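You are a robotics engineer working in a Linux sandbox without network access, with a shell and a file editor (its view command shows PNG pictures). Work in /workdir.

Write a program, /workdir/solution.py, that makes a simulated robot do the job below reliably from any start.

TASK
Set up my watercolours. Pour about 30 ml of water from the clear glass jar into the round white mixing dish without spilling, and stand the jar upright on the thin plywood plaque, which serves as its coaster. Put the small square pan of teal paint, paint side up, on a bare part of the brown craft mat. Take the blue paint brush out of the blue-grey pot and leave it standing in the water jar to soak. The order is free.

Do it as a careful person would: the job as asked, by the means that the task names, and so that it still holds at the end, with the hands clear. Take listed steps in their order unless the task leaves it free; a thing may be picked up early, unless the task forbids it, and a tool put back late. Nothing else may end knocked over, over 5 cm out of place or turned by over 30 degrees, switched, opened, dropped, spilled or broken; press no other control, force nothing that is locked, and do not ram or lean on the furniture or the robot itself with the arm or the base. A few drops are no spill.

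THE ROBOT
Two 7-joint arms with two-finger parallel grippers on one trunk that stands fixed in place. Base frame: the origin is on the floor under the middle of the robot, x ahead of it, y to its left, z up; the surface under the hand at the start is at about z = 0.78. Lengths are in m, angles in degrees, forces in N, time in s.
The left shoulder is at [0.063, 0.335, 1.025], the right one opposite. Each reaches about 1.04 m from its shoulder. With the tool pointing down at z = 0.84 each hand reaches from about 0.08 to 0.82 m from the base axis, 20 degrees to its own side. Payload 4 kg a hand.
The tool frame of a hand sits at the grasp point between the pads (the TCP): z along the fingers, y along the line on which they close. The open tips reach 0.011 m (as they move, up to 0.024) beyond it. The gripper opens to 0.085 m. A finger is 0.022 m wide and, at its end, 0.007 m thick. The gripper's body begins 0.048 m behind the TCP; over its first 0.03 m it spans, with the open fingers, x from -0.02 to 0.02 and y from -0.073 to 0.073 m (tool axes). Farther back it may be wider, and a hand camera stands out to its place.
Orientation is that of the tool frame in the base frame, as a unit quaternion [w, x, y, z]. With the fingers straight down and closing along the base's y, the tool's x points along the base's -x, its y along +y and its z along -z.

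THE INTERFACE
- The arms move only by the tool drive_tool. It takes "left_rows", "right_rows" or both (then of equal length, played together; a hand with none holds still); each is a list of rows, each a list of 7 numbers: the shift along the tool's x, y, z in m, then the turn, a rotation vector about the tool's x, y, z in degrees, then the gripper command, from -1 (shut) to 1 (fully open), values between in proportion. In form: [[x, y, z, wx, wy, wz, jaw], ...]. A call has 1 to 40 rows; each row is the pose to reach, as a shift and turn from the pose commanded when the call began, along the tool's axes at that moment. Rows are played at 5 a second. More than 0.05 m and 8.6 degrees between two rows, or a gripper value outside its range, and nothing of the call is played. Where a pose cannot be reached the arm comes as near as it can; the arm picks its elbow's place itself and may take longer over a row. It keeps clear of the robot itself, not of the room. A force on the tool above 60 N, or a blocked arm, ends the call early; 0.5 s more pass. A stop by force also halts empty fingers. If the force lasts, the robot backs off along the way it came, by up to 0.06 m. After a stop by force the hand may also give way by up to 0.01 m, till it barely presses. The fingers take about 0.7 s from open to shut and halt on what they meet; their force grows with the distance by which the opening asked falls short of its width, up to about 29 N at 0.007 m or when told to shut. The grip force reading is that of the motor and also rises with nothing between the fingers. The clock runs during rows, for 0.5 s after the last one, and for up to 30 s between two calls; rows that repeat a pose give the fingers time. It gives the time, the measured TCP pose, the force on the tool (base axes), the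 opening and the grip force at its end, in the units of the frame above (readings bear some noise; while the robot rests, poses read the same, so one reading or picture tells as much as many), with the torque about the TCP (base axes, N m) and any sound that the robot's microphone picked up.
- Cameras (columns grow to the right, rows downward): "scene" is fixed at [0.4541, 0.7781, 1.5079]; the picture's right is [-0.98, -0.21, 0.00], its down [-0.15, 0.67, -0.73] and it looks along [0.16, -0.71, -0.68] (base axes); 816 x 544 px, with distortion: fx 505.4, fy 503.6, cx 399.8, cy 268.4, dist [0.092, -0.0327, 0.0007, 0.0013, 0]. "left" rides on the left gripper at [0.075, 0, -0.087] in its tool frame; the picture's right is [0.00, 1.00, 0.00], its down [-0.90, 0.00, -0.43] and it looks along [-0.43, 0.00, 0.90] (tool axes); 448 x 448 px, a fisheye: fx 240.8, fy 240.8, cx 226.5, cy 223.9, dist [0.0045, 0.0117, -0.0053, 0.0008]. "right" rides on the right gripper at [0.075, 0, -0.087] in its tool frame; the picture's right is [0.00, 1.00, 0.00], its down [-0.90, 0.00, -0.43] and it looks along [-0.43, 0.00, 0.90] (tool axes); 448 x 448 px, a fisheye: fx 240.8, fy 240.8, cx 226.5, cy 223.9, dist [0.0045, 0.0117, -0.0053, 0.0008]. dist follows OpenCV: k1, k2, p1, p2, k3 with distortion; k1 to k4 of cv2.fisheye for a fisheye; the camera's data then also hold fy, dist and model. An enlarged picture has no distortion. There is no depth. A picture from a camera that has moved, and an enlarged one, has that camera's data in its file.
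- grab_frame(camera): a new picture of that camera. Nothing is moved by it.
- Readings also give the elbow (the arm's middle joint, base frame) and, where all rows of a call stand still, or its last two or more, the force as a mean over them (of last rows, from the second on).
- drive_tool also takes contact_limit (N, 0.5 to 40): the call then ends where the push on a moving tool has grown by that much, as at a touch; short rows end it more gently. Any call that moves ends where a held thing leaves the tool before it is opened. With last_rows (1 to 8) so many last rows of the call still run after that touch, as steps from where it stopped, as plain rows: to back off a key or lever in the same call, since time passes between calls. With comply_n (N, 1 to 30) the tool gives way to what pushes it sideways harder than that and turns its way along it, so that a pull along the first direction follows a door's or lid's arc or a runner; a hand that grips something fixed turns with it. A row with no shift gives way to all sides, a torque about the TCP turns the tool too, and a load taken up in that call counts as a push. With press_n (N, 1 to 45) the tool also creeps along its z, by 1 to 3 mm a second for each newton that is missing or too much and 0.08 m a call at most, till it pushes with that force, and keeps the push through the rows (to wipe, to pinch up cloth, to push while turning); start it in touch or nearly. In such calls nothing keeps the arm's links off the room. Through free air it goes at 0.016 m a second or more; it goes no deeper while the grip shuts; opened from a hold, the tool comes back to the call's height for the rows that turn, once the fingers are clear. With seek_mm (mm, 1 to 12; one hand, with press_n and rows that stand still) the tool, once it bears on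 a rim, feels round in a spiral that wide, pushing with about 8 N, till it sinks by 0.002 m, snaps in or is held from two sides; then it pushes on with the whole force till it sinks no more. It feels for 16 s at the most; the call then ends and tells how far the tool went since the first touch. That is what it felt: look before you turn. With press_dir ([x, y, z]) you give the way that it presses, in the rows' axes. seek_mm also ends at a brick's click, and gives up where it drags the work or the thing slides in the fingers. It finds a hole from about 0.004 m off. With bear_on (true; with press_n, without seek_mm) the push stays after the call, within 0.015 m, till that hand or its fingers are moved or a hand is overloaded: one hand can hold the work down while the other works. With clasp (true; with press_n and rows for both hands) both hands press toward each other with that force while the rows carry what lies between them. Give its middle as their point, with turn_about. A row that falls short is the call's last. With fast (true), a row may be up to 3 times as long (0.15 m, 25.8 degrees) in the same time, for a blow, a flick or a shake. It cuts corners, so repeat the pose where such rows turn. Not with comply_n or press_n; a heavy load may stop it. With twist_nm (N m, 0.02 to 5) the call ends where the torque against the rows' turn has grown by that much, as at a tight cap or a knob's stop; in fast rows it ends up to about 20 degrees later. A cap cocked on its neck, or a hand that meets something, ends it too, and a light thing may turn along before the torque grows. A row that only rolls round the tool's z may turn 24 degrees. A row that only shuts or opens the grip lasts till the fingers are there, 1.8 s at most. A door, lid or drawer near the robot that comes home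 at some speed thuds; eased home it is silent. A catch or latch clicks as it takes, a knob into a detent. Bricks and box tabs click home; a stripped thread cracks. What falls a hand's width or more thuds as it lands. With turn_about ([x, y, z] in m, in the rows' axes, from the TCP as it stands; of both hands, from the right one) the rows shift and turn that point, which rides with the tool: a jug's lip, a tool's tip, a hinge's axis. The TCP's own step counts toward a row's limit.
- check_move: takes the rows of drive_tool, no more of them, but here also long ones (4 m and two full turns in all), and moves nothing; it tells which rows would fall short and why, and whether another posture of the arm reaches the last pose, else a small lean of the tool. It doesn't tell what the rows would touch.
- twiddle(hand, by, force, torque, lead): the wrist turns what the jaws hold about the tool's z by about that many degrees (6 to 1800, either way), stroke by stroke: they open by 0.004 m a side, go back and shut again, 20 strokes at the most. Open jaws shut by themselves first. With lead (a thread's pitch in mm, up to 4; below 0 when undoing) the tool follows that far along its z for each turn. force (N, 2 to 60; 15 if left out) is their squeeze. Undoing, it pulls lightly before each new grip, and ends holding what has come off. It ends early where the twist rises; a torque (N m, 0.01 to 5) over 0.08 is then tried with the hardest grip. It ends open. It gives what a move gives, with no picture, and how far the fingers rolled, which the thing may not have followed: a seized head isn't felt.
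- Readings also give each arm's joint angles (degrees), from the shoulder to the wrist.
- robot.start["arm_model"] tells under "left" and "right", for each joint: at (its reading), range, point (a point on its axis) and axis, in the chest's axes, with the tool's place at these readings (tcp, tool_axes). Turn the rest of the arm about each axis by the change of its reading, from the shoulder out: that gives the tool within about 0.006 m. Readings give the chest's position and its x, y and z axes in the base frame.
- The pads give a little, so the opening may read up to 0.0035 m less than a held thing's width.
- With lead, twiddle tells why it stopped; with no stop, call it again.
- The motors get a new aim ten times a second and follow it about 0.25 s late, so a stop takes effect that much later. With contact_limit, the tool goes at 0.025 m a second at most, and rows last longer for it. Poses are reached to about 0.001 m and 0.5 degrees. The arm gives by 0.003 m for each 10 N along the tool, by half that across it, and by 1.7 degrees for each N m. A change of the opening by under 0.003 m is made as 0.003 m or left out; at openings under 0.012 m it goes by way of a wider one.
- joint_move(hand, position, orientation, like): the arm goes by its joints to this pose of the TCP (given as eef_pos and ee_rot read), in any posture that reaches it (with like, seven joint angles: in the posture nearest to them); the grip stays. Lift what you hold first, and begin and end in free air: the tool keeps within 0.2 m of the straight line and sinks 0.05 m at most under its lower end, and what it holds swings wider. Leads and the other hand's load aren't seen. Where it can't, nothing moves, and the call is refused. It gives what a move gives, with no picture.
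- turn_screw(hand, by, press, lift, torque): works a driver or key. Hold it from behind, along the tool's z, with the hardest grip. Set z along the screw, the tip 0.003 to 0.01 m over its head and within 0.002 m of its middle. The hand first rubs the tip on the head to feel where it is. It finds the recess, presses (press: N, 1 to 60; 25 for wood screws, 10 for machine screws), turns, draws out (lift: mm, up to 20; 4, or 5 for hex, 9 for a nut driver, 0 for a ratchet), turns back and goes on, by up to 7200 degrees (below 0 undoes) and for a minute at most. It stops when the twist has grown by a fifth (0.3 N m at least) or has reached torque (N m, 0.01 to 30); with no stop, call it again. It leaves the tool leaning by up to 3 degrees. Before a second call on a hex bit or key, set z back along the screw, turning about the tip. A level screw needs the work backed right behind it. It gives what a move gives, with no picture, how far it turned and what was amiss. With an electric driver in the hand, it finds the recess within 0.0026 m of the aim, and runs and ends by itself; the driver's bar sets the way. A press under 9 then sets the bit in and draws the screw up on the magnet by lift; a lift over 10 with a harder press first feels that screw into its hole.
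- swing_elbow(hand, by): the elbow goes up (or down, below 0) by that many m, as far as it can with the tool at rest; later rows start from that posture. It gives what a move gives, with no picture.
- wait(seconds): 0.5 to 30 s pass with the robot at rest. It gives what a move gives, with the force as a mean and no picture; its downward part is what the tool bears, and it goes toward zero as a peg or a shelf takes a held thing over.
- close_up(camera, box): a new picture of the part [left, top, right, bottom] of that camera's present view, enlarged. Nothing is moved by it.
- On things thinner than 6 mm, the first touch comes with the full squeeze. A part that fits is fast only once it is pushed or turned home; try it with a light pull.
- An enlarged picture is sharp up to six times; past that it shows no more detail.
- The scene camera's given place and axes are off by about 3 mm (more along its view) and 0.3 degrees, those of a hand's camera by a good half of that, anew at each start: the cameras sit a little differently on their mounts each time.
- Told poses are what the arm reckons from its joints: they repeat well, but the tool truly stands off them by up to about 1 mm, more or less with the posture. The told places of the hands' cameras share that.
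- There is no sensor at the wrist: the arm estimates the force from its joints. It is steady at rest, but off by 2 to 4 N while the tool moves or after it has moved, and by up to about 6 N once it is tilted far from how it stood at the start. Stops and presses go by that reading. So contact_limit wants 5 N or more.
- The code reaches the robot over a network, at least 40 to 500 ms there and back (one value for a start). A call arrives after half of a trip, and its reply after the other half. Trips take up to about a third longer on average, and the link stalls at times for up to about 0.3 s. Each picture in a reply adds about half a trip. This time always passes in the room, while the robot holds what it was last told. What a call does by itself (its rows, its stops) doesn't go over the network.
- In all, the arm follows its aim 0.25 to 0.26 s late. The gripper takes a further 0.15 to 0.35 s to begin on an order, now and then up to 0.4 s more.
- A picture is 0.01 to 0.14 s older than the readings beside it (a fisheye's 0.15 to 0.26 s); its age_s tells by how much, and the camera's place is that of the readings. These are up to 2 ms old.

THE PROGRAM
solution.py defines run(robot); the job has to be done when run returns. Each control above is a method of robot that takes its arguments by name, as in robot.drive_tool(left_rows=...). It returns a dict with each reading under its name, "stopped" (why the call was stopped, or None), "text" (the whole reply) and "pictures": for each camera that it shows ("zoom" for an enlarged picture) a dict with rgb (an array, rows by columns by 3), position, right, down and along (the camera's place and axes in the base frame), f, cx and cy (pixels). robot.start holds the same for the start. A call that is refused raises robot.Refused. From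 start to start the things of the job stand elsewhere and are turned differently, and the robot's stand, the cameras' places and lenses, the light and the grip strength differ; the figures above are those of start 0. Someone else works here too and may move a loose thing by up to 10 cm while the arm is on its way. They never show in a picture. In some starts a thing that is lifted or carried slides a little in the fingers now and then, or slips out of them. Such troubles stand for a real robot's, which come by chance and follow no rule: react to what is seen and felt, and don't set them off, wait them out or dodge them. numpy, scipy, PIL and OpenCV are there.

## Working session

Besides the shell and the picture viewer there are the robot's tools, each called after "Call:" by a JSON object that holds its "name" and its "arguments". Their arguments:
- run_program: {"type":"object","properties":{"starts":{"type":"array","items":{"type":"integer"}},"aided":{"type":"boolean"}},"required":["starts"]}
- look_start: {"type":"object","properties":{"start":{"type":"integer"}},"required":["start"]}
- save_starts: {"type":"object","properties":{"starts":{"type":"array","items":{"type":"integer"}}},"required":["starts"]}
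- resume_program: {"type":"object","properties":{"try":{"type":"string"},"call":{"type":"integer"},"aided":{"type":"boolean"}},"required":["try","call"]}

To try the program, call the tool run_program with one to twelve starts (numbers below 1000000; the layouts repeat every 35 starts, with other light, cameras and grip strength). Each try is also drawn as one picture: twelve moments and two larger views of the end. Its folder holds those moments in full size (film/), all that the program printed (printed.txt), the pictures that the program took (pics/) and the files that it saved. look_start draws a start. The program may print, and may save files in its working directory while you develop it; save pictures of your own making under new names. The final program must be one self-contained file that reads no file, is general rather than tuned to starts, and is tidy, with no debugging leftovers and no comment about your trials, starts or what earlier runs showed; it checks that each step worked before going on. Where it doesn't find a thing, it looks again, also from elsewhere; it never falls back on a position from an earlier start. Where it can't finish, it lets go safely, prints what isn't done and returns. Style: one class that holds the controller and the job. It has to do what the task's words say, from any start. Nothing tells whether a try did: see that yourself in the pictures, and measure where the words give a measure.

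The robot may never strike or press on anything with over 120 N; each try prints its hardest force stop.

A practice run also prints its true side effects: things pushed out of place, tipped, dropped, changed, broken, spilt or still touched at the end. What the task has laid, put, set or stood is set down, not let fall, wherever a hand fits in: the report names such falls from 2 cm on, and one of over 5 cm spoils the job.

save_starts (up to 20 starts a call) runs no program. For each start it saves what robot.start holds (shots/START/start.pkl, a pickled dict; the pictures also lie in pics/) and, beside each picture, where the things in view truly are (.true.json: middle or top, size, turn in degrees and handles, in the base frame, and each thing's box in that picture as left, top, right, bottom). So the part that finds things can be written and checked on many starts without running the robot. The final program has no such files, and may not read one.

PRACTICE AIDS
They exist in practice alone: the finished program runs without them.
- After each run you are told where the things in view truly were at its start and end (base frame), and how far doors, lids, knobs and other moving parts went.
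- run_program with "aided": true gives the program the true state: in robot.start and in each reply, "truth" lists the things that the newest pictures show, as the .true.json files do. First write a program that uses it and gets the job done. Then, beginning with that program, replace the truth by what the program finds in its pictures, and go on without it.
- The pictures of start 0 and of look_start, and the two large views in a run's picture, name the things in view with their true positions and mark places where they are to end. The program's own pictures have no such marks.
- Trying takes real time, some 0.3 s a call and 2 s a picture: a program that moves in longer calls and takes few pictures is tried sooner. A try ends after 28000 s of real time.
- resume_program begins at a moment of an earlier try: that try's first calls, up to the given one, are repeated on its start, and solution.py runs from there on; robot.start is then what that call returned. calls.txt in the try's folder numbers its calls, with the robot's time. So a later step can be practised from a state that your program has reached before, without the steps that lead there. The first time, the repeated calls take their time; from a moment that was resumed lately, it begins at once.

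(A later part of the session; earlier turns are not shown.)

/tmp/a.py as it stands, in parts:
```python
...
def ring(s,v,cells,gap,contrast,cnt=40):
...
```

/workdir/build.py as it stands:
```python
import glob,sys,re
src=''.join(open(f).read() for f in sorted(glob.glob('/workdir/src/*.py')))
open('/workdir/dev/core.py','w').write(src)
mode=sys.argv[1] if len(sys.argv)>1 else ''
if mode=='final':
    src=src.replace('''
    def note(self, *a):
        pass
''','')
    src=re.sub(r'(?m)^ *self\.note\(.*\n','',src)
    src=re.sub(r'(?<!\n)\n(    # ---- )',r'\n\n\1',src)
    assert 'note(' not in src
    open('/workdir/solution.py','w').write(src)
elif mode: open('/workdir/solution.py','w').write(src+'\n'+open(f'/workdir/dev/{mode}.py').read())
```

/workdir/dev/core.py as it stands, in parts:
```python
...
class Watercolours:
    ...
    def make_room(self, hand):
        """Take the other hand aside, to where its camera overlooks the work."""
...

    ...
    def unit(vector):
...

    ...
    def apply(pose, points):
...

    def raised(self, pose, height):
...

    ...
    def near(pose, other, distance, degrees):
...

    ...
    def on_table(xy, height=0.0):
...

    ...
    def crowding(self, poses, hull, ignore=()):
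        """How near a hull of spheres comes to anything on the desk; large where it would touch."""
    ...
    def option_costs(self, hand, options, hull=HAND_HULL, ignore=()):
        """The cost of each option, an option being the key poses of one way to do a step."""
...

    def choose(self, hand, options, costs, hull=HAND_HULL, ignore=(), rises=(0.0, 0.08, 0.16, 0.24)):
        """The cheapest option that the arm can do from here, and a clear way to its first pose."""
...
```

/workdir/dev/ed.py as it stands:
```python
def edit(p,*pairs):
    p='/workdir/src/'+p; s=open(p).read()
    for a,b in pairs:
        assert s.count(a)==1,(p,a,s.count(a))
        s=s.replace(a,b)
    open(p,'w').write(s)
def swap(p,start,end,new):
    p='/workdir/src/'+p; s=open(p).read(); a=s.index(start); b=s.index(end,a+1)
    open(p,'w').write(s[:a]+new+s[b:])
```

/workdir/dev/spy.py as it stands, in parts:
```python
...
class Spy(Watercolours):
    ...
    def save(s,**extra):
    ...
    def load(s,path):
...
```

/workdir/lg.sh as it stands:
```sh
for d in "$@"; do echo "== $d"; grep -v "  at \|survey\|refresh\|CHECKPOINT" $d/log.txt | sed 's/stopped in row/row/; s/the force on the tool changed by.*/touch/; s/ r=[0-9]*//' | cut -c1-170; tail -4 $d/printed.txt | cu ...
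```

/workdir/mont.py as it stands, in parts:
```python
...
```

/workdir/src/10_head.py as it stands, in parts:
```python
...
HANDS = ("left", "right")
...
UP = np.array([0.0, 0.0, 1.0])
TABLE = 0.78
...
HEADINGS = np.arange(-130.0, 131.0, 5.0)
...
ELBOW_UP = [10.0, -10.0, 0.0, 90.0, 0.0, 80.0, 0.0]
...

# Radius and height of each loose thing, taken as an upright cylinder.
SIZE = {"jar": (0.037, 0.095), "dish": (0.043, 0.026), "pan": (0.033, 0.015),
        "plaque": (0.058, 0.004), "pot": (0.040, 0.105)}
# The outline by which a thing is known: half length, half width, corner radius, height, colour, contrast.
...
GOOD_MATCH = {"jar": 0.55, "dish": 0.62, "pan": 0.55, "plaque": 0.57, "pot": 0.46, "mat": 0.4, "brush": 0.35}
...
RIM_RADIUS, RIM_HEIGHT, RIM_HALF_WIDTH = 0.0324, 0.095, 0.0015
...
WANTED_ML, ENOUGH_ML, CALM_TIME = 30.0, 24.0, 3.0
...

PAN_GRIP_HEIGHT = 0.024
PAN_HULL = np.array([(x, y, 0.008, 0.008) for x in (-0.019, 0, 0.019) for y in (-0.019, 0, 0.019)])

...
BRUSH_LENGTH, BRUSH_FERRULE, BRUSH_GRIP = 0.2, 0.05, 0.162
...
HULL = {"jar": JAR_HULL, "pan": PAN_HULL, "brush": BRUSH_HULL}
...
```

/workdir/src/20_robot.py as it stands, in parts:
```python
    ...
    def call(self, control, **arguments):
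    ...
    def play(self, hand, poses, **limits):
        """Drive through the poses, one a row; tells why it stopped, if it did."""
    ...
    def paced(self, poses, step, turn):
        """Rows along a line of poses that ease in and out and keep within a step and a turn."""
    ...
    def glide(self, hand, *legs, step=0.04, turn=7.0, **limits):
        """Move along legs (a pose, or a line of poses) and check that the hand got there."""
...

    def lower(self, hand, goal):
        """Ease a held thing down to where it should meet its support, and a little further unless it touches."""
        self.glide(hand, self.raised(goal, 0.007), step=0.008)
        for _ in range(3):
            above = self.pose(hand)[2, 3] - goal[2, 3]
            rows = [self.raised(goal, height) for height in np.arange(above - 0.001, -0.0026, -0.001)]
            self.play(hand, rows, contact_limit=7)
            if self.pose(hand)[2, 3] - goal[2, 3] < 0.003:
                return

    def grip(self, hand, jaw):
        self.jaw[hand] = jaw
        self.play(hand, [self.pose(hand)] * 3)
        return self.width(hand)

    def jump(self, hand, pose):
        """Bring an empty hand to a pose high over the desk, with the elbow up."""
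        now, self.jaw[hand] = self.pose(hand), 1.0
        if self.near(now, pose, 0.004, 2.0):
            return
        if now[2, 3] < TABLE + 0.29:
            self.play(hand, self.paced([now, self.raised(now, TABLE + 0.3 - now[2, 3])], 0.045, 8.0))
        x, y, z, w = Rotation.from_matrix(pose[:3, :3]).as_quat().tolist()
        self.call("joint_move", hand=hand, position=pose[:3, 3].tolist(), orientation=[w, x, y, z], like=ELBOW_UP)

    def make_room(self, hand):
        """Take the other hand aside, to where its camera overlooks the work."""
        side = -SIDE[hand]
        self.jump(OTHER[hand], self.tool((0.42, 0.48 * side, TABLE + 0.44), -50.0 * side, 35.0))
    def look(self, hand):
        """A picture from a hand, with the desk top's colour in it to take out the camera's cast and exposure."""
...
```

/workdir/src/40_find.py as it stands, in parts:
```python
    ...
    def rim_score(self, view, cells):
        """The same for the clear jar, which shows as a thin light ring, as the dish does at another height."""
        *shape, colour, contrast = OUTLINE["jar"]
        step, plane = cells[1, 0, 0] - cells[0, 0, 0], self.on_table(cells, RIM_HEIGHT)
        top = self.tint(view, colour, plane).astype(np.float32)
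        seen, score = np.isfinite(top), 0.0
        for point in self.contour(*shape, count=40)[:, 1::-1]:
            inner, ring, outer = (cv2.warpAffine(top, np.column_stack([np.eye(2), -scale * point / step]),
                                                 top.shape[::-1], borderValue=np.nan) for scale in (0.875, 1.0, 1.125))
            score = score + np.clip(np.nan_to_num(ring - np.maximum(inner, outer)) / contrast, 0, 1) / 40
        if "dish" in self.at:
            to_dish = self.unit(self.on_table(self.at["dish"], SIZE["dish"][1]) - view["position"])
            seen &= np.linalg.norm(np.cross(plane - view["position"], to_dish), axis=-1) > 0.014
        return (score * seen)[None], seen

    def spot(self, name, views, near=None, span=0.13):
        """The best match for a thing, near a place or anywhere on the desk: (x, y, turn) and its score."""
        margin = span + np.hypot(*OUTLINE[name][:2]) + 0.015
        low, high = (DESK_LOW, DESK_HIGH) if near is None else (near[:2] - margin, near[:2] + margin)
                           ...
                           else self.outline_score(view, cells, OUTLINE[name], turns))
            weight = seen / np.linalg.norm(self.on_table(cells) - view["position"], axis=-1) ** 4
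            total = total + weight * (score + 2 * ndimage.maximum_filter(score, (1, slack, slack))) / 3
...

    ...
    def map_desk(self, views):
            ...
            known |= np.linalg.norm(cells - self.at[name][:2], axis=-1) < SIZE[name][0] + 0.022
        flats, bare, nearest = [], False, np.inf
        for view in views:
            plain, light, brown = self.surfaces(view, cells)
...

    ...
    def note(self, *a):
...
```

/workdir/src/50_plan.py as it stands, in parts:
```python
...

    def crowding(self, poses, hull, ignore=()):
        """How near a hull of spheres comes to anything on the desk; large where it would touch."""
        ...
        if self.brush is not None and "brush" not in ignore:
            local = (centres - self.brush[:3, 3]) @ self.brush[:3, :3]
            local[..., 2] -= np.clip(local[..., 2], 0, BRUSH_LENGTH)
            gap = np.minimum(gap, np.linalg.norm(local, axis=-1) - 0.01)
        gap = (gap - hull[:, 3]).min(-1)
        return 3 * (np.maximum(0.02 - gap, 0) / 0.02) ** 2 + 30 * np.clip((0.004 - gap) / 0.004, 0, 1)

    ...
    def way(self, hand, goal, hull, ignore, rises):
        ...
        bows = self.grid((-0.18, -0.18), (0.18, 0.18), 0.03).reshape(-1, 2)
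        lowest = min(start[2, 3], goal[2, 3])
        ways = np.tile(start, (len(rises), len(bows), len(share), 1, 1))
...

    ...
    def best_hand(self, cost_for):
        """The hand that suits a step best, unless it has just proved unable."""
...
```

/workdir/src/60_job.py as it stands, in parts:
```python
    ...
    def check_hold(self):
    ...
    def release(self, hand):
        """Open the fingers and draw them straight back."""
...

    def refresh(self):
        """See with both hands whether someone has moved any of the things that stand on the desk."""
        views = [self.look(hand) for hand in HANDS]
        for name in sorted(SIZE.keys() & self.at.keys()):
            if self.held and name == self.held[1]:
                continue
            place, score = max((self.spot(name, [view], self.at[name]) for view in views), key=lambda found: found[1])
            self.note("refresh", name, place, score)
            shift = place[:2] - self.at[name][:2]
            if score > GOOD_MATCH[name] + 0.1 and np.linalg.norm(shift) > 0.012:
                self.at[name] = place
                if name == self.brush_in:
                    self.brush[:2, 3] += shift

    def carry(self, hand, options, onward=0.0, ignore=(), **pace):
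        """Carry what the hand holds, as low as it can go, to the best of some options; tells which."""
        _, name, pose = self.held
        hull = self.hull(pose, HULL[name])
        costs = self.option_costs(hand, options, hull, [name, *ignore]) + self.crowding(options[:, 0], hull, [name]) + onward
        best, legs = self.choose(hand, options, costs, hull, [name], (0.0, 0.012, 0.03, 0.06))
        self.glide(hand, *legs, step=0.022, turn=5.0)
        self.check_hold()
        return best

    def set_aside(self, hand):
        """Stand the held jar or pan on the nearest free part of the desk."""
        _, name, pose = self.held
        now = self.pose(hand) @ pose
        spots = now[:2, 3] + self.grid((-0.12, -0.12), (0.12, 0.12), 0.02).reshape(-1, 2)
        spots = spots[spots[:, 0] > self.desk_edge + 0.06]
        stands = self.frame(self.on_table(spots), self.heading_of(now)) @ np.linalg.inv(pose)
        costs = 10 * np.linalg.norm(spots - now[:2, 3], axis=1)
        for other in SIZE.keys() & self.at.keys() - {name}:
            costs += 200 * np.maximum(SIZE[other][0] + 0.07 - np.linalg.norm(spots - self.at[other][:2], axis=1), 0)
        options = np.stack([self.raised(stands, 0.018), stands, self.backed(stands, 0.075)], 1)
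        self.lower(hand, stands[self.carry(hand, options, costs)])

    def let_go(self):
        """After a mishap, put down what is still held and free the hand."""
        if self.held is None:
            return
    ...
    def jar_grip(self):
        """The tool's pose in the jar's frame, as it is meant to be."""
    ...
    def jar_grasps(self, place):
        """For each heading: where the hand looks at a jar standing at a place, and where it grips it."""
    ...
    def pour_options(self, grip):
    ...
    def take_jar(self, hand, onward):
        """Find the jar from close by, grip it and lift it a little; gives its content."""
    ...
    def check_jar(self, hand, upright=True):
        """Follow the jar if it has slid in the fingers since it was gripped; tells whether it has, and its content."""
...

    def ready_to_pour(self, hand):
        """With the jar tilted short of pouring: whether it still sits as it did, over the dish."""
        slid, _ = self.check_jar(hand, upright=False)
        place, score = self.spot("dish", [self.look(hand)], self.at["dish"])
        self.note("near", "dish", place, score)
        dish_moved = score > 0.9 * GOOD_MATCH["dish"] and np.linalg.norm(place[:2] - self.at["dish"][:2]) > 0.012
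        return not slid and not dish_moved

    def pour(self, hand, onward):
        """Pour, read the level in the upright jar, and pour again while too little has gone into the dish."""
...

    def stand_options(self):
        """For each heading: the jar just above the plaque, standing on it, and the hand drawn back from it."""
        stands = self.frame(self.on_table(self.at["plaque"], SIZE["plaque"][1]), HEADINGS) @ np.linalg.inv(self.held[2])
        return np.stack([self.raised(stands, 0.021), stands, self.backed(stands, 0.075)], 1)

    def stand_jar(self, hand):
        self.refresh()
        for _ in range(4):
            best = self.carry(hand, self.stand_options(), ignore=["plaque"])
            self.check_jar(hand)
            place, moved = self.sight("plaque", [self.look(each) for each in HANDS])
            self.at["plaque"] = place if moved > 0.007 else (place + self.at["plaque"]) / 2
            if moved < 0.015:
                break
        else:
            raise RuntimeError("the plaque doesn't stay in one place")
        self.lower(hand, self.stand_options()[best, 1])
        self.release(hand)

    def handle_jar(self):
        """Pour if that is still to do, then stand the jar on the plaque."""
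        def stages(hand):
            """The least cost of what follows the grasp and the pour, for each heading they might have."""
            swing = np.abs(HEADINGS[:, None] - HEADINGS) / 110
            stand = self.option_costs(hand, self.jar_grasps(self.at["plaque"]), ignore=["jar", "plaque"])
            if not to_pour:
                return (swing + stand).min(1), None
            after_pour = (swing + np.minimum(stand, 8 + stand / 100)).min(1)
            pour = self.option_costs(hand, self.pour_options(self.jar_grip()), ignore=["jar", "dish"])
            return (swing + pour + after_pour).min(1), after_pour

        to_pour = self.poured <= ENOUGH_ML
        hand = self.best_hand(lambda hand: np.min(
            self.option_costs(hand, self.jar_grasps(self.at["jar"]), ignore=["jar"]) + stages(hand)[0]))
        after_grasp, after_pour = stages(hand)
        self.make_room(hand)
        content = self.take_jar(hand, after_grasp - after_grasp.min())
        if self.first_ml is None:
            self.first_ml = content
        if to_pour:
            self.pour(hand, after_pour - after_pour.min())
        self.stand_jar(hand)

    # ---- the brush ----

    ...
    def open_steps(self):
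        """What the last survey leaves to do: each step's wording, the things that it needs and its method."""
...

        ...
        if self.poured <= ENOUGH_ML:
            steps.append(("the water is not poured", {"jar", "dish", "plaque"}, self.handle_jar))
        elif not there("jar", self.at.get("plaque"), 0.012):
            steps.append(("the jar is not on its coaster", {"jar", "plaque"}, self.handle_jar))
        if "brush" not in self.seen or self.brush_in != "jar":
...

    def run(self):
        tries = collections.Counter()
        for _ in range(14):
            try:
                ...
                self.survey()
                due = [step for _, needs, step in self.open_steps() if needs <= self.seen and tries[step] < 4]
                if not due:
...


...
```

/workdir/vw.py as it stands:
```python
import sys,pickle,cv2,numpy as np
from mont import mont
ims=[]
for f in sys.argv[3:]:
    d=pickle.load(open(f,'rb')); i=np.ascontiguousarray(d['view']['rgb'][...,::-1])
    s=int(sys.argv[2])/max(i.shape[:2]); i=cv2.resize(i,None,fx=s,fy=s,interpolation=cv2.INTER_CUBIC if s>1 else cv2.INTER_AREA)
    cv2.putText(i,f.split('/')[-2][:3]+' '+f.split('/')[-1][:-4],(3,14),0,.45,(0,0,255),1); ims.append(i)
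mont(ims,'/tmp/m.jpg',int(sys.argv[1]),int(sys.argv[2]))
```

```bash
cd /workdir && ./py - <<'E'
from ed import *
swap('20_robot.py','    def lower','    def grip','''    def lower(self, hand, goal):
        """Ease a held thing down till it meets its support, or to a little under where it should."""
        def above():
            return self.pose(hand)[2, 3] - goal[2, 3]

        heights = np.r_[np.arange(0.06, 0.008, -0.003), np.arange(0.007, -0.003, -0.001)] - 0.0005
        self.glide(hand, self.raised(goal, above()), step=0.008)
        for _ in range(5):
            before = above()
            self.play(hand, self.raised(goal, heights[heights < before - 0.0005]), contact_limit=7)
            if above() < 0.003 or before - above() < 0.001:
                return

''')
edit('20_robot.py',
('''        self.call("joint_move", hand=hand, position=pose[:3, 3].tolist(), orientation=[w, x, y, z], like=ELBOW_UP)
''','''        try:
            self.call("joint_move", hand=hand, position=pose[:3, 3].tolist(), orientation=[w, x, y, z], like=ELBOW_UP)
        except self.robot.Refused:
            self.glide(hand, pose)
'''))
edit('10_head.py',
('"plaque": (0.058, 0.004)','"plaque": (0.058, 0.011)'),
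('PAN_GRIP_HEIGHT = 0.024\n','PLAQUE_TOP, PAN_GRIP_HEIGHT = 0.004, 0.024\n'),
('# Radius and height of each loose thing, taken as an upright cylinder.','# Radius and height of an upright cylinder around each loose thing.'))
edit('40_find.py',
('''        if "dish" in self.at:
            to_dish = self.unit(self.on_table(self.at["dish"], SIZE["dish"][1]) - view["position"])
            seen &= np.linalg.norm(np.cross(plane - view["position"], to_dish), axis=-1) > 0.014
        return (score * seen)[None], seen
''','''        return score[None], seen

    def mistakable(self, name, view, cells):
        """The cells where the dish's rim could be taken for the jar's, or the held jar's for the dish's."""
        if name == "jar" and "dish" in self.at:
            rim, angle = self.on_table(self.at["dish"], SIZE["dish"][1]), 0.04
        elif name == "dish" and self.held and self.held[1] == "jar":
            rim, angle = self.apply(self.pose(self.held[0]) @ self.held[2], RIM_HEIGHT * UP), 0.08
        else:
            return False
        rays = self.unit(self.on_table(cells, SIZE[name][1]) - view["position"])
        return rays @ self.unit(rim - view["position"]) > np.cos(angle)
'''),
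('''"""The same for the clear jar, which shows as a thin light ring, as the dish does at another height."""''','''"""The same for the clear jar, whose rim shows as a thin light ring."""'''),
('''            weight = seen / np.linalg''','''            seen[self.mistakable(name, view, cells)] = False
            weight = seen / np.linalg'''))
swap('60_job.py','    def refresh','    def set_aside','''    def refresh(self):
        """See with both hands whether someone has moved any of the things that stand on the desk; tells which."""
        views, moved = [self.look(hand) for hand in HANDS], []
        for name in sorted(SIZE.keys() & self.at.keys() - {self.held[1]}):
            place, score = max((self.spot(name, [view], self.at[name]) for view in views), key=lambda found: found[1])
            self.note("refresh", name, place, score)
            shift = place[:2] - self.at[name][:2]
            if score > GOOD_MATCH[name] + 0.1 and np.linalg.norm(shift) > 0.012:
                self.at[name] = place
                moved.append(name)
                if name == self.brush_in:
                    self.brush[:2, 3] += shift
        return moved

    def stretches(self, line):
        """The jar's way, cut short near the plaque, which it would push along if it slid down unseen."""
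        line = np.array(self.paced(line, 0.004, 1.0))
        places = (line @ self.held[2])[:, :2, 3]
        close = np.linalg.norm(places - self.at["plaque"][:2], axis=1) < SIZE["jar"][0] + SIZE["plaque"][0] + 0.004
        run = np.cumsum(np.linalg.norm(np.diff(places, axis=0), axis=1) * close[1:])
        return np.split(line, np.flatnonzero(np.diff(np.ceil(run / 0.035))) + 2)

    def carry(self, hand, options, onward=0.0, ignore=()):
        """Carry what the hand holds, as low as it can go, to the best of some options; tells which."""
        _, name, pose = self.held
        hull = self.hull(pose, HULL[name])
        costs = self.option_costs(hand, options, hull, [name, *ignore]) + self.crowding(options[:, 0], hull, [name]) + onward
        best, (up, across, down) = self.choose(hand, options, costs, hull, [name], (0.0, 0.012, 0.03, 0.06))
        *stretches, last = self.stretches(np.concatenate([up, across])) if name == "jar" else [across]
        if not self.near(up[0], self.pose(hand), 0.002, 1.0):
            self.glide(hand, up, step=0.015)
        for stretch in stretches:
            self.glide(hand, stretch, step=0.022, turn=5.0)
            if self.check_jar(hand, upright=False)[0]:
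                self.check_jar(hand)
                if (self.pose(hand) @ self.held[2])[2, 3] < TABLE + 0.009:
                    raise RuntimeError("the jar has slid down in the fingers")
        self.glide(hand, last, down, step=0.022, turn=5.0)
        self.check_hold()
        return best

''')
swap('60_job.py','    def ready_to_pour','    def pour(','''    def ready_to_pour(self, hand):
        """With the jar tilted short of pouring: whether it still sits as it did, over the dish."""
        slid, _ = self.check_jar(hand, upright=False)
        place, score = self.spot("dish", [self.look(hand)], self.at["dish"], 0.012)
        self.note("near", "dish", place, score)
        return not slid and score > 0.75 * GOOD_MATCH["dish"]

''')
swap('60_job.py','    def stand_jar','    def handle_jar','''    def stand_jar(self, hand):
        self.refresh()
        for _ in range(4):
            best = self.carry(hand, self.stand_options(), ignore=["plaque"])
            if "plaque" not in self.refresh():
                break
        else:
            raise RuntimeError("the plaque doesn't stay in one place")
        self.check_jar(hand)
        self.lower(hand, self.stand_options()[best, 1])
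        self.release(hand)

''')
edit('60_job.py',('SIZE["plaque"][1]), HEADINGS)','PLAQUE_TOP), HEADINGS)'),
('np.stack([self.raised(stands, 0.021), stands,','np.stack([self.raised(stands, 0.016), stands,'),
('tries[step] < 4','tries[step] < 6'),('range(14)','range(18)'))
E
python3 build.py full; grep -n "def pour(" -A32 src/60_job.py
```

```text
224:    def pour(self, hand, onward):
225-        """Pour, read the level in the upright jar, and pour again while too little has gone into the dish."""
226-        for _ in range(7):
227-            self.refresh()
228-            heading = HEADINGS[self.carry(hand, self.pour_options(np.linalg.inv(self.held[2])), onward, ["dish"])]
229-            self.check_jar(hand)
230-            if not self.near(np.linalg.inv(self.held[2]), self.jar_grip(), 0.013, 14.0):
231-                raise RuntimeError("the jar has slid too far in the fingers to pour from")
232-            if self.locate("dish", hand) > 0.015:
233-                continue
234-            self.note("prepour", hand, heading, self.first_ml)
235-            tilts = self.tilt_that_keeps(self.first_ml - WANTED_ML) + self.more_tilt + POUR_TILTS
236-            self.tip_jar(hand, heading, 0.0, tilts[0])
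237-            try:
238-                if not self.ready_to_pour(hand):
239-                    continue
240-                self.poured = WANTED_ML
241-                self.play(hand, list(self.pouring(heading, tilts) @ np.linalg.inv(self.held[2])))
242-            finally:
243-                if self.holding():
244-                    self.tip_jar(hand, heading, self.tilt_of(self.pose(hand) @ self.held[2]), 0.0)
245-                _, content = self.check_jar(hand)
246-            self.poured = self.first_ml - content
247-            self.note("poured", hand, self.poured)
248-            if self.poured > ENOUGH_ML:
249-                return
250-            self.more_tilt += (WANTED_ML - self.poured - 4.5) / 5.7
251-        raise RuntimeError("the pouring doesn't come off")
252-
253-    def stand_options(self):
254-        """For each heading: the jar just above the plaque, standing on it, and the hand drawn back from it."""
255-        stands = self.frame(self.on_table(self.at["plaque"], PLAQUE_TOP), HEADINGS) @ np.linalg.inv(self.held[2])
256-        return np.stack([self.raised(stands, 0.016), stands, self.backed(stands, 0.075)], 1)
```

```bash
cd /workdir && ./py - <<'E'
from ed import *
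edit('50_plan.py',('lowest = min(start[2, 3], goal[2, 3])','lowest = min(start[2, 3] + 0.02, goal[2, 3])'))
swap('60_job.py','    def handle_jar','    # ---- the brush','''    def handle_jar(self):
        """Pour if that is still to do, then stand the jar on the plaque."""
        def onward(hand):
            """For each heading of the grasp and of the pour, the least cost of what follows them."""
            swing = np.abs(HEADINGS[:, None] - HEADINGS) / 110
            stand = self.option_costs(hand, self.jar_grasps(self.at["plaque"]), ignore=["jar", "plaque"])
            pour = self.option_costs(hand, self.pour_options(self.jar_grip()), ignore=["jar", "dish"])
            after_pour = (swing + np.minimum(stand, 8 + stand / 100)).min(1)
            return (swing + (pour + after_pour if self.poured <= ENOUGH_ML else stand)).min(1), after_pour

        hand = self.best_hand(lambda hand: np.min(
            self.option_costs(hand, self.jar_grasps(self.at["jar"]), ignore=["jar"]) + onward(hand)[0]))
        after_grasp, after_pour = onward(hand)
        self.make_room(hand)
        content = self.take_jar(hand, after_grasp - after_grasp.min())
        if self.first_ml is None:
            self.first_ml = content
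        self.poured = self.first_ml - content
        if self.poured <= ENOUGH_ML:
            self.pour(hand, after_pour - after_pour.min())
        self.stand_jar(hand)

''')
edit('60_job.py',('{"jar", "plaque"}, self.handle_jar','{"jar", "dish", "plaque"}, self.handle_jar'))
E
python3 build.py; grep -n CHECKPOINT runs/020_start80/log.txt; grep -n "brush\|at right" runs/020_start80/log.txt | sed -n 7,22p | cut -c1-150; cat dev/brush1.py | head -20
cat > dev/drop1.py <<'E'
exec(open('/workdir/dev/spy.py').read())
class Dev(Spy):
    dropped=False
    def carry(s,hand,options,*a,**k):
        if s.held[1]=='brush' and not s.dropped:
            s.dropped=True
            p=s.pose(hand).copy(); p[:3,3]+=[-0.16,-0.10,0]
            s.glide(hand,p); s.jaw[hand]=-0.4; s.play(hand,[s.pose(hand)]*5); s.jaw[hand]=-1; s.play(hand,[s.pose(hand)]*3)
            s.check_hold()
        return super().carry(hand,options,*a,**k)
    def note(s,kind,*a):
        super().note(kind,*a)
        if kind=='step' or kind=='prepour': s.save(a=a)
def run(robot):
    s=Dev(robot); s.load('020_start80/ck085.pkl'); s.run(); s.p('end',s.poured,[w for w,_,_ in s.open_steps()])
E
```

```text
10:[10 t=22 r=35] CHECKPOINT 10
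38:[36 t=73 r=85] CHECKPOINT 36
59:[56 t=117 r=140] CHECKPOINT 56
89:[85 t=172 r=259] CHECKPOINT 85
88:[85 t=172 r=259] step soak_brush
91:[88 t=188 r=270]   at right [ 0.6678 -0.2305  1.028 ] 105 [10.5, 38.9, -19.4, 60.5, 34.7, 78.5, 75.3] F [-0.3, 1.2, 0.7] 0.0553
93:[92 t=188 r=278] brush pot [ 1.4 -0.3 -1. ] tilt 26.0 26 hd -90 0.91
94:[93 t=191 r=280]   at right [ 0.6806 -0.2446  0.9903] 105 [8.4, 40.9, -19.1, 63.4, 34.9, 73.1, 74.8] F [-1.2, 0.9, 1.7] 0.0553
95:[94 t=195 r=283]   at right [ 0.6945 -0.2618  0.9347] 105 [6.7, 44.5, -18.0, 67.1, 36.5, 65.8, 73.7] F [0.2, 0.8, -0.3] 0.0553
96:[96 t=200 r=288]   at right [ 0.694  -0.2609  1.057 ] 105 [7.8, 40.8, -19.1, 51.1, 33.4, 83.2, 82.5] F [-0.3, 1.1, 0.4] 0.0095
97:[98 t=200 r=291] brush hand [ 0.8  0.8 -1.7] tilt 26.7 26 hd -89 0.7
99:[100 t=206 r=296]   at right [ 0.5742 -0.2327  1.061 ] 100 [14.2, 33.9, -19.3, 63.7, 33.0, 92.6, 68.0] F [-0.5, 0.5, 2.0] 0.0095
101:[104 t=206 r=300] brush hand [ 1.2  0.1 -3.5] tilt 20.6 21 hd -82 0.78
102:[105 t=209 r=302]   at right [ 0.5737 -0.2334  1.0631] 100 [13.5, 34.4, -19.5, 61.8, 31.8, 94.3, 69.3] F [-0.2, 0.9, 0.6] 0.0095
103:[108 t=218 r=313]   at right [ 0.5688 -0.1923  1.0179] 100 [17.6, 37.2, -19.1, 65.2, 31.4, 89.9, 62.5] F [-0.1, 1.3, 0.8] 0.0547
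110:[115 t=230 r=329] brush jar [ 0.5  3.5 -1.5] tilt 31.2 31 hd -81 0.91
111:[117 t=230 r=332] brush pot [98.8 -6.5  1.5] tilt 27.0 31 hd 177 0.09
PARAM={}
exec(open('/workdir/dev/spy.py').read())
def run(robot):
    s=Spy(robot); s.load('010_start38/ck045.pkl'); s.survey()
    T=s.T['paint brush']; s.p(T)
    s.brush=s.backed(s.frame(T['centre'],-90,T['tilt']),.1)
    hand='left'; s.make_room(hand)
    rolls=np.arange(-180,180,10.)
    grasps=s.brush@s.tool(BRUSH_GRIP*UP,rolls,BRUSH_LEAN)
    opts=np.stack([s.backed(grasps,.09),grasps,s.raised(grasps,.125)],1)
    for h in HANDS: s.p(h,s.option_costs(h,opts,ignore=['brush']).round(1))
    s.jaw[hand]=0.3
    best,legs=s.choose(hand,opts,s.option_costs(hand,opts,ignore=['brush']))
    s.glide(hand,*legs)
    def shots(c,r):
        for h in HANDS: s.look(h); s.zoom(h,c,r)
    shots(s.apply(s.brush,.15*UP),.08)
    s.glide(hand,opts[best,1],step=.006,contact_limit=12)
    s.p('w',s.grip(hand,-1)); s.look(hand)
    s.held=hand,'brush',np.linalg.inv(opts[best,1])@s.brush
```

```bash
cd /workdir && python3 build.py drop1
```

```text
(no output)
```

Call:
{"name": "resume_program", "arguments": {"try": "020_start80", "call": 85, "aided": true}}

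```text
start 80: the program ran to its end; ended at 300 s after 84 calls; force stops 0; side effects: brush was dropped, not set down; picture: runs/021_start80/film.png
truly, at the start (base frame, m): water jar middle [0.436, -0.169, 0.827], turned 6.0 degrees; mixing dish middle [0.441, 0.265, 0.793], turned -79.0 degrees; front plaque face top [0.564, -0.178, 0.784], turned -65.0 degrees; paint pan middle [0.447, 0.41, 0.787], turned 158.0 degrees; craft mat top [0.8, 0.23, 0.78], turned -90.0 degrees; paint brush middle [0.693, -0.234, 0.88], turned -90.0 degrees; water jar top [0.436, -0.169, 0.786], turned 6.0 degrees; plywood plaque middle [0.564, -0.178, 0.782], turned -68.0 degrees; ink bottle cap middle [0.668, -0.029, 0.829], turned -140.0 degrees; brush pot middle [0.693, -0.208, 0.832], turned -90.0 degrees; ink bottle middle [0.668, -0.029, 0.806], turned -140.0 degrees; white journal card middle [0.781, 0.259, 0.781], its own corners [[0.682, 0.333, 0.781], [0.676, 0.194, 0.781], [0.879, 0.185, 0.781], [0.885, 0.324, 0.781]], 100% lying open; dictionary page middle [0.807, 0.152, 0.781], its own corners [[0.697, 0.215, 0.781], [0.718, 0.061, 0.783], [0.917, 0.09, 0.783], [0.897, 0.242, 0.781]], 100% lying open; marker middle [0.763, -0.021, 0.787], turned -73.0 degrees; cream card panel middle [0.821, 0.09, 0.781], its own corners [[0.724, 0.102, 0.781], [0.775, 0.003, 0.781], [0.919, 0.077, 0.781], [0.868, 0.176, 0.781]], 100% lying open
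truly, at the end (base frame, m): water jar middle [0.566, -0.177, 0.831], turned 26.0 degrees; mixing dish middle [0.441, 0.265, 0.793], turned -79.0 degrees; front plaque face top [0.564, -0.178, 0.784], turned -65.0 degrees; paint pan middle [0.688, 0.395, 0.788], turned 180.0 degrees; craft mat top [0.8, 0.23, 0.78], turned -90.0 degrees; paint brush middle [0.512, -0.434, 0.787], turned -11.0 degrees; water jar top [0.566, -0.177, 0.79], turned 26.0 degrees; plywood plaque middle [0.564, -0.178, 0.782], turned -68.0 degrees; brush pot middle [0.693, -0.208, 0.832], turned -90.0 degrees; ink bottle cap middle [0.668, -0.029, 0.829], turned -140.0 degrees
truly, parts that move: screw handle turns from 0 (shut) to 360 (open) degrees: 0 at the start, 0 to 0 on the way, 0 at the end; embossing folder turns from 0 (shut) to 97 (open) degrees: -0 at the start, -0 to -0 on the way, -0 at the end; press carriage slides from 0 (shut) to 265 (open) mm: -0 at the start, -0 to -0 on the way, -0 at the end; press platen slides from 0 (shut) to 41 (open) mm: 0 at the start, 0 to 0 on the way, 0 at the end
Trouble: the brush is not in the fingers.
Trouble: no clear way for the right hand.
Trouble: no clear way for the right hand.
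Trouble: no clear way for the right hand.
Trouble: no clear way for the right hand.
Trouble: no clear way for the right hand.
Not done: the brush is not in the jar.
```

```bash
cd /workdir && bash lg.sh runs/021_start80 | head -40; python3 vw.py 2 600 $(ls runs/021_start80/v*_right_right.pkl | tail -1) $(ls runs/021_start80/v*_right_zoom.pkl | tail -1)
```

```text
== runs/021_start80
[89 t=176] brush jar [-102.3   47.2   -1.8] tilt 30.9 26 hd -30 0.08
[91 t=176] brush pot [1.  1.6 0.4] tilt 25.8 26 hd -90 0.95
[91 t=176] step soak_brush
[93 t=184] choose right 6 3.272 0.0 True
[96 t=190] near pot [0.4 1.4] 0.86
[98 t=190] brush pot [0.4 0.6 0.6] tilt 26.0 26 hd -90 0.92
[104 t=203] brush hand [ 0.4  1.2 -0. ] tilt 26.4 25 hd -89 0.7
[106 t=208] SOUND heard thud, thud
[107 t=210] TROUBLE the brush is not in the fingers
[115 t=225] brush jar [ 35.5 254.8  91.8] tilt 31.3 90 hd -170 0.09
[117 t=225] brush pot [156.5 226.3  92.9] tilt 27.1 90 hd 178 0.1
[119 t=225] brush None [ 0.3  0.1 -1. ] tilt 90.0 90 hd -103 1.0
[119 t=225] step soak_brush
[120 t=234] TROUBLE no clear way for the right hand
[125 t=239] brush jar [ 35.3 255.   90.9] tilt 31.1 90 hd -169 0.09
[127 t=239] brush pot [156.4 227.3  91. ] tilt 27.0 90 hd 177 0.11
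[129 t=239] brush None [ 0.2 -0.1 -1.1] tilt 90.0 90 hd -102 1.0
[129 t=239] step soak_brush
[130 t=248] TROUBLE no clear way for the right hand
[135 t=253] brush jar [ 35.3 253.9  91.1] tilt 31.0 90 hd -170 0.09
[137 t=253] brush pot [157.2 226.6  91.5] tilt 26.7 90 hd 179 0.09
[139 t=253] brush None [ 0.  -0.7 -1.1] tilt 90.1 90 hd -102 1.0
[139 t=253] step soak_brush
[140 t=262] TROUBLE no clear way for the right hand
[145 t=267] brush jar [ 35.3 255.   91.7] tilt 31.1 90 hd -170 0.09
[147 t=267] brush pot [155.8 226.9  92.9] tilt 26.6 90 hd 177 0.11
[149 t=267] brush None [ 0.8  1.3 -0.9] tilt 90.1 90 hd -103 1.0
[149 t=267] step soak_brush
[150 t=276] TROUBLE no clear way for the right hand
[155 t=281] brush jar [ 35.7 254.5  91.2] tilt 31.2 90 hd -169 0.09
[157 t=281] brush pot [157.1 226.7  91.7] tilt 27.0 90 hd 178 0.11
[159 t=281] brush None [ 0.7  1.2 -0.9] tilt 90.1 90 hd -103 1.0
[159 t=281] step soak_brush
[160 t=291] TROUBLE no clear way for the right hand
[165 t=295] brush jar [ 34.8 255.2  91.4] tilt 30.9 90 hd -168 0.09
[167 t=295] brush pot [155.4 223.2  92.5] tilt 27.4 90 hd 178 0.1
[169 t=295] brush None [ 0.9  1.1 -1.1] tilt 90.1 90 hd -103 1.0
[169 t=295] end 26.366536670021773 ['the brush is not in the jar']
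Trouble: no clear way for the right hand.
```

View /tmp/m.jpg

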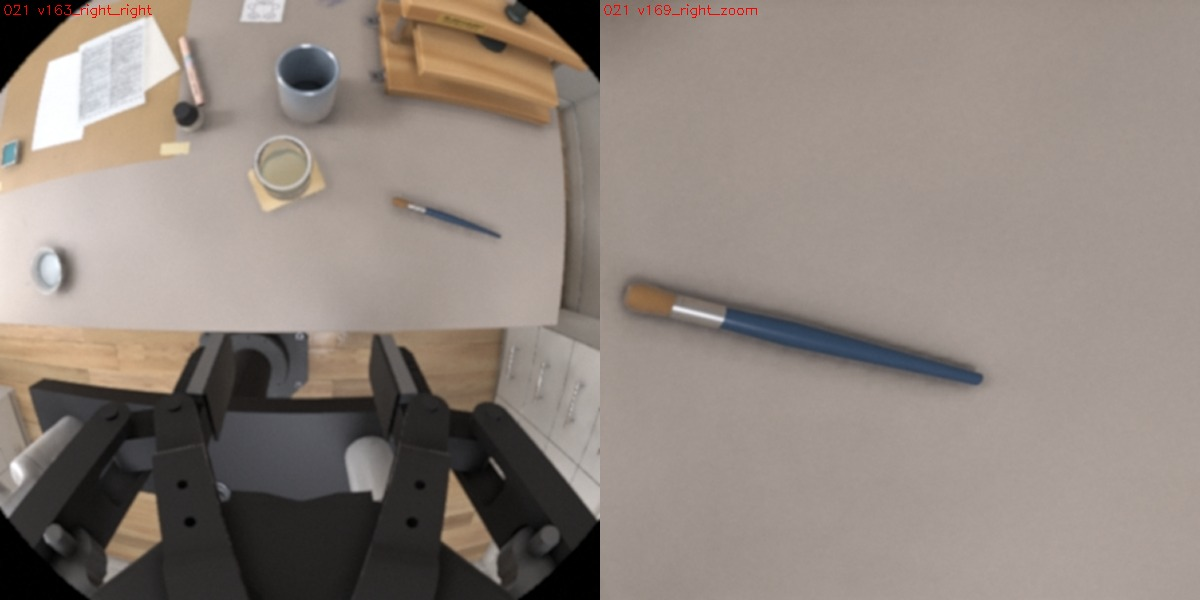

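```bash
cd /workdir && ./py - <<'E'
from ed import *
edit('40_find.py',('''        flats, bare, nearest = [], False, np.inf
''','''        if "brush" in self.seen and self.brush_in is None:
            known |= self.off_brush(self.on_table(cells)) < 0.022
        flats, bare, nearest = [], False, np.inf
'''))
edit('50_plan.py',('''            local = (centres - self.brush[:3, 3]) @ self.brush[:3, :3]
            local[..., 2] -= np.clip(local[..., 2], 0, BRUSH_LENGTH)
            gap = np.minimum(gap, np.linalg.norm(local, axis=-1) - 0.01)
''','''            gap = np.minimum(gap, self.off_brush(centres) - 0.01)
'''),
('''    def crowding(self''','''    def off_brush(self, points):
        """How far points are from the brush's axis."""
        local = (points - self.brush[:3, 3]) @ self.brush[:3, :3]
        local[..., 2] -= np.clip(local[..., 2], 0, BRUSH_LENGTH)
        return np.linalg.norm(local, axis=-1)

    def crowding(self'''))
E
cat > dev/res.py <<'E'
exec(open('/workdir/dev/spy.py').read())
class Dev(Spy):
    def note(s,kind,*a):
        super().note(kind,*a)
        if kind=='step' or kind=='prepour': s.save(a=a)
def run(robot):
    s=Dev(robot); s.load(open('/workdir/dev/res.txt').read().strip()); s.run(); s.p('end',s.poured,[w for w,_,_ in s.open_steps()])
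E
echo 021_start80/ck119.pkl > dev/res.txt; python3 build.py res; tail -3 runs/021_start80/calls.txt; sed -n 117,121p runs/021_start80/calls.txt
```

```text
167 298.1 s close_up
168 299.9 s close_up
169 300.1 s close_up
117 227.5 s close_up
118 229.2 s close_up
119 229.4 s close_up
120 234.2 s joint_move
121 238.6 s joint_move
```

Call:
{"name": "resume_program", "arguments": {"try": "021_start80", "call": 119, "aided": true}}

```text
start 80: the program ran to its end; ended at 381 s after 104 calls; force stops 0; side effects: none; picture: runs/022_start80/film.png
truly, at the start (base frame, m): water jar middle [0.436, -0.169, 0.827], turned 6.0 degrees; mixing dish middle [0.441, 0.265, 0.793], turned -79.0 degrees; front plaque face top [0.564, -0.178, 0.784], turned -65.0 degrees; paint pan middle [0.447, 0.41, 0.787], turned 158.0 degrees; craft mat top [0.8, 0.23, 0.78], turned -90.0 degrees; paint brush middle [0.693, -0.234, 0.88], turned -90.0 degrees; water jar top [0.436, -0.169, 0.786], turned 6.0 degrees; plywood plaque middle [0.564, -0.178, 0.782], turned -68.0 degrees; ink bottle cap middle [0.668, -0.029, 0.829], turned -140.0 degrees; brush pot middle [0.693, -0.208, 0.832], turned -90.0 degrees; ink bottle middle [0.668, -0.029, 0.806], turned -140.0 degrees; white journal card middle [0.781, 0.259, 0.781], its own corners [[0.682, 0.333, 0.781], [0.676, 0.194, 0.781], [0.879, 0.185, 0.781], [0.885, 0.324, 0.781]], 100% lying open; dictionary page middle [0.807, 0.152, 0.781], its own corners [[0.697, 0.215, 0.781], [0.718, 0.061, 0.783], [0.917, 0.09, 0.783], [0.897, 0.242, 0.781]], 100% lying open; marker middle [0.763, -0.021, 0.787], turned -73.0 degrees; cream card panel middle [0.821, 0.09, 0.781], its own corners [[0.724, 0.102,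 0.781], [0.775, 0.003, 0.781], [0.919, 0.077, 0.781], [0.868, 0.176, 0.781]], 100% lying open
truly, at the end (base frame, m): water jar middle [0.566, -0.177, 0.831], turned 26.0 degrees; mixing dish middle [0.441, 0.265, 0.793], turned -79.0 degrees; front plaque face top [0.564, -0.178, 0.784], turned -65.0 degrees; paint pan middle [0.688, 0.395, 0.788], turned 180.0 degrees; craft mat top [0.8, 0.23, 0.78], turned -90.0 degrees; paint brush middle [0.739, -0.091, 0.787], turned -90.0 degrees; water jar top [0.566, -0.177, 0.79], turned 26.0 degrees; plywood plaque middle [0.564, -0.178, 0.782], turned -68.0 degrees; brush pot middle [0.693, -0.208, 0.832], turned -90.0 degrees; ink bottle cap middle [0.668, -0.029, 0.829], turned -140.0 degrees
truly, parts that move: screw handle turns from 0 (shut) to 360 (open) degrees: 0 at the start, 0 to 0 on the way, 0 at the end; press platen slides from 0 (shut) to 41 (open) mm: 0 at the start, 0 to 0 on the way, 0 at the end
Trouble: the jar is not where it was.
Trouble: no clear way for the right hand.
Trouble: no clear way for the right hand.
Trouble: no clear way for the left hand.
Trouble: no clear way for the right hand.
Trouble: no clear way for the left hand.
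Not done: the brush is not in the jar.
```

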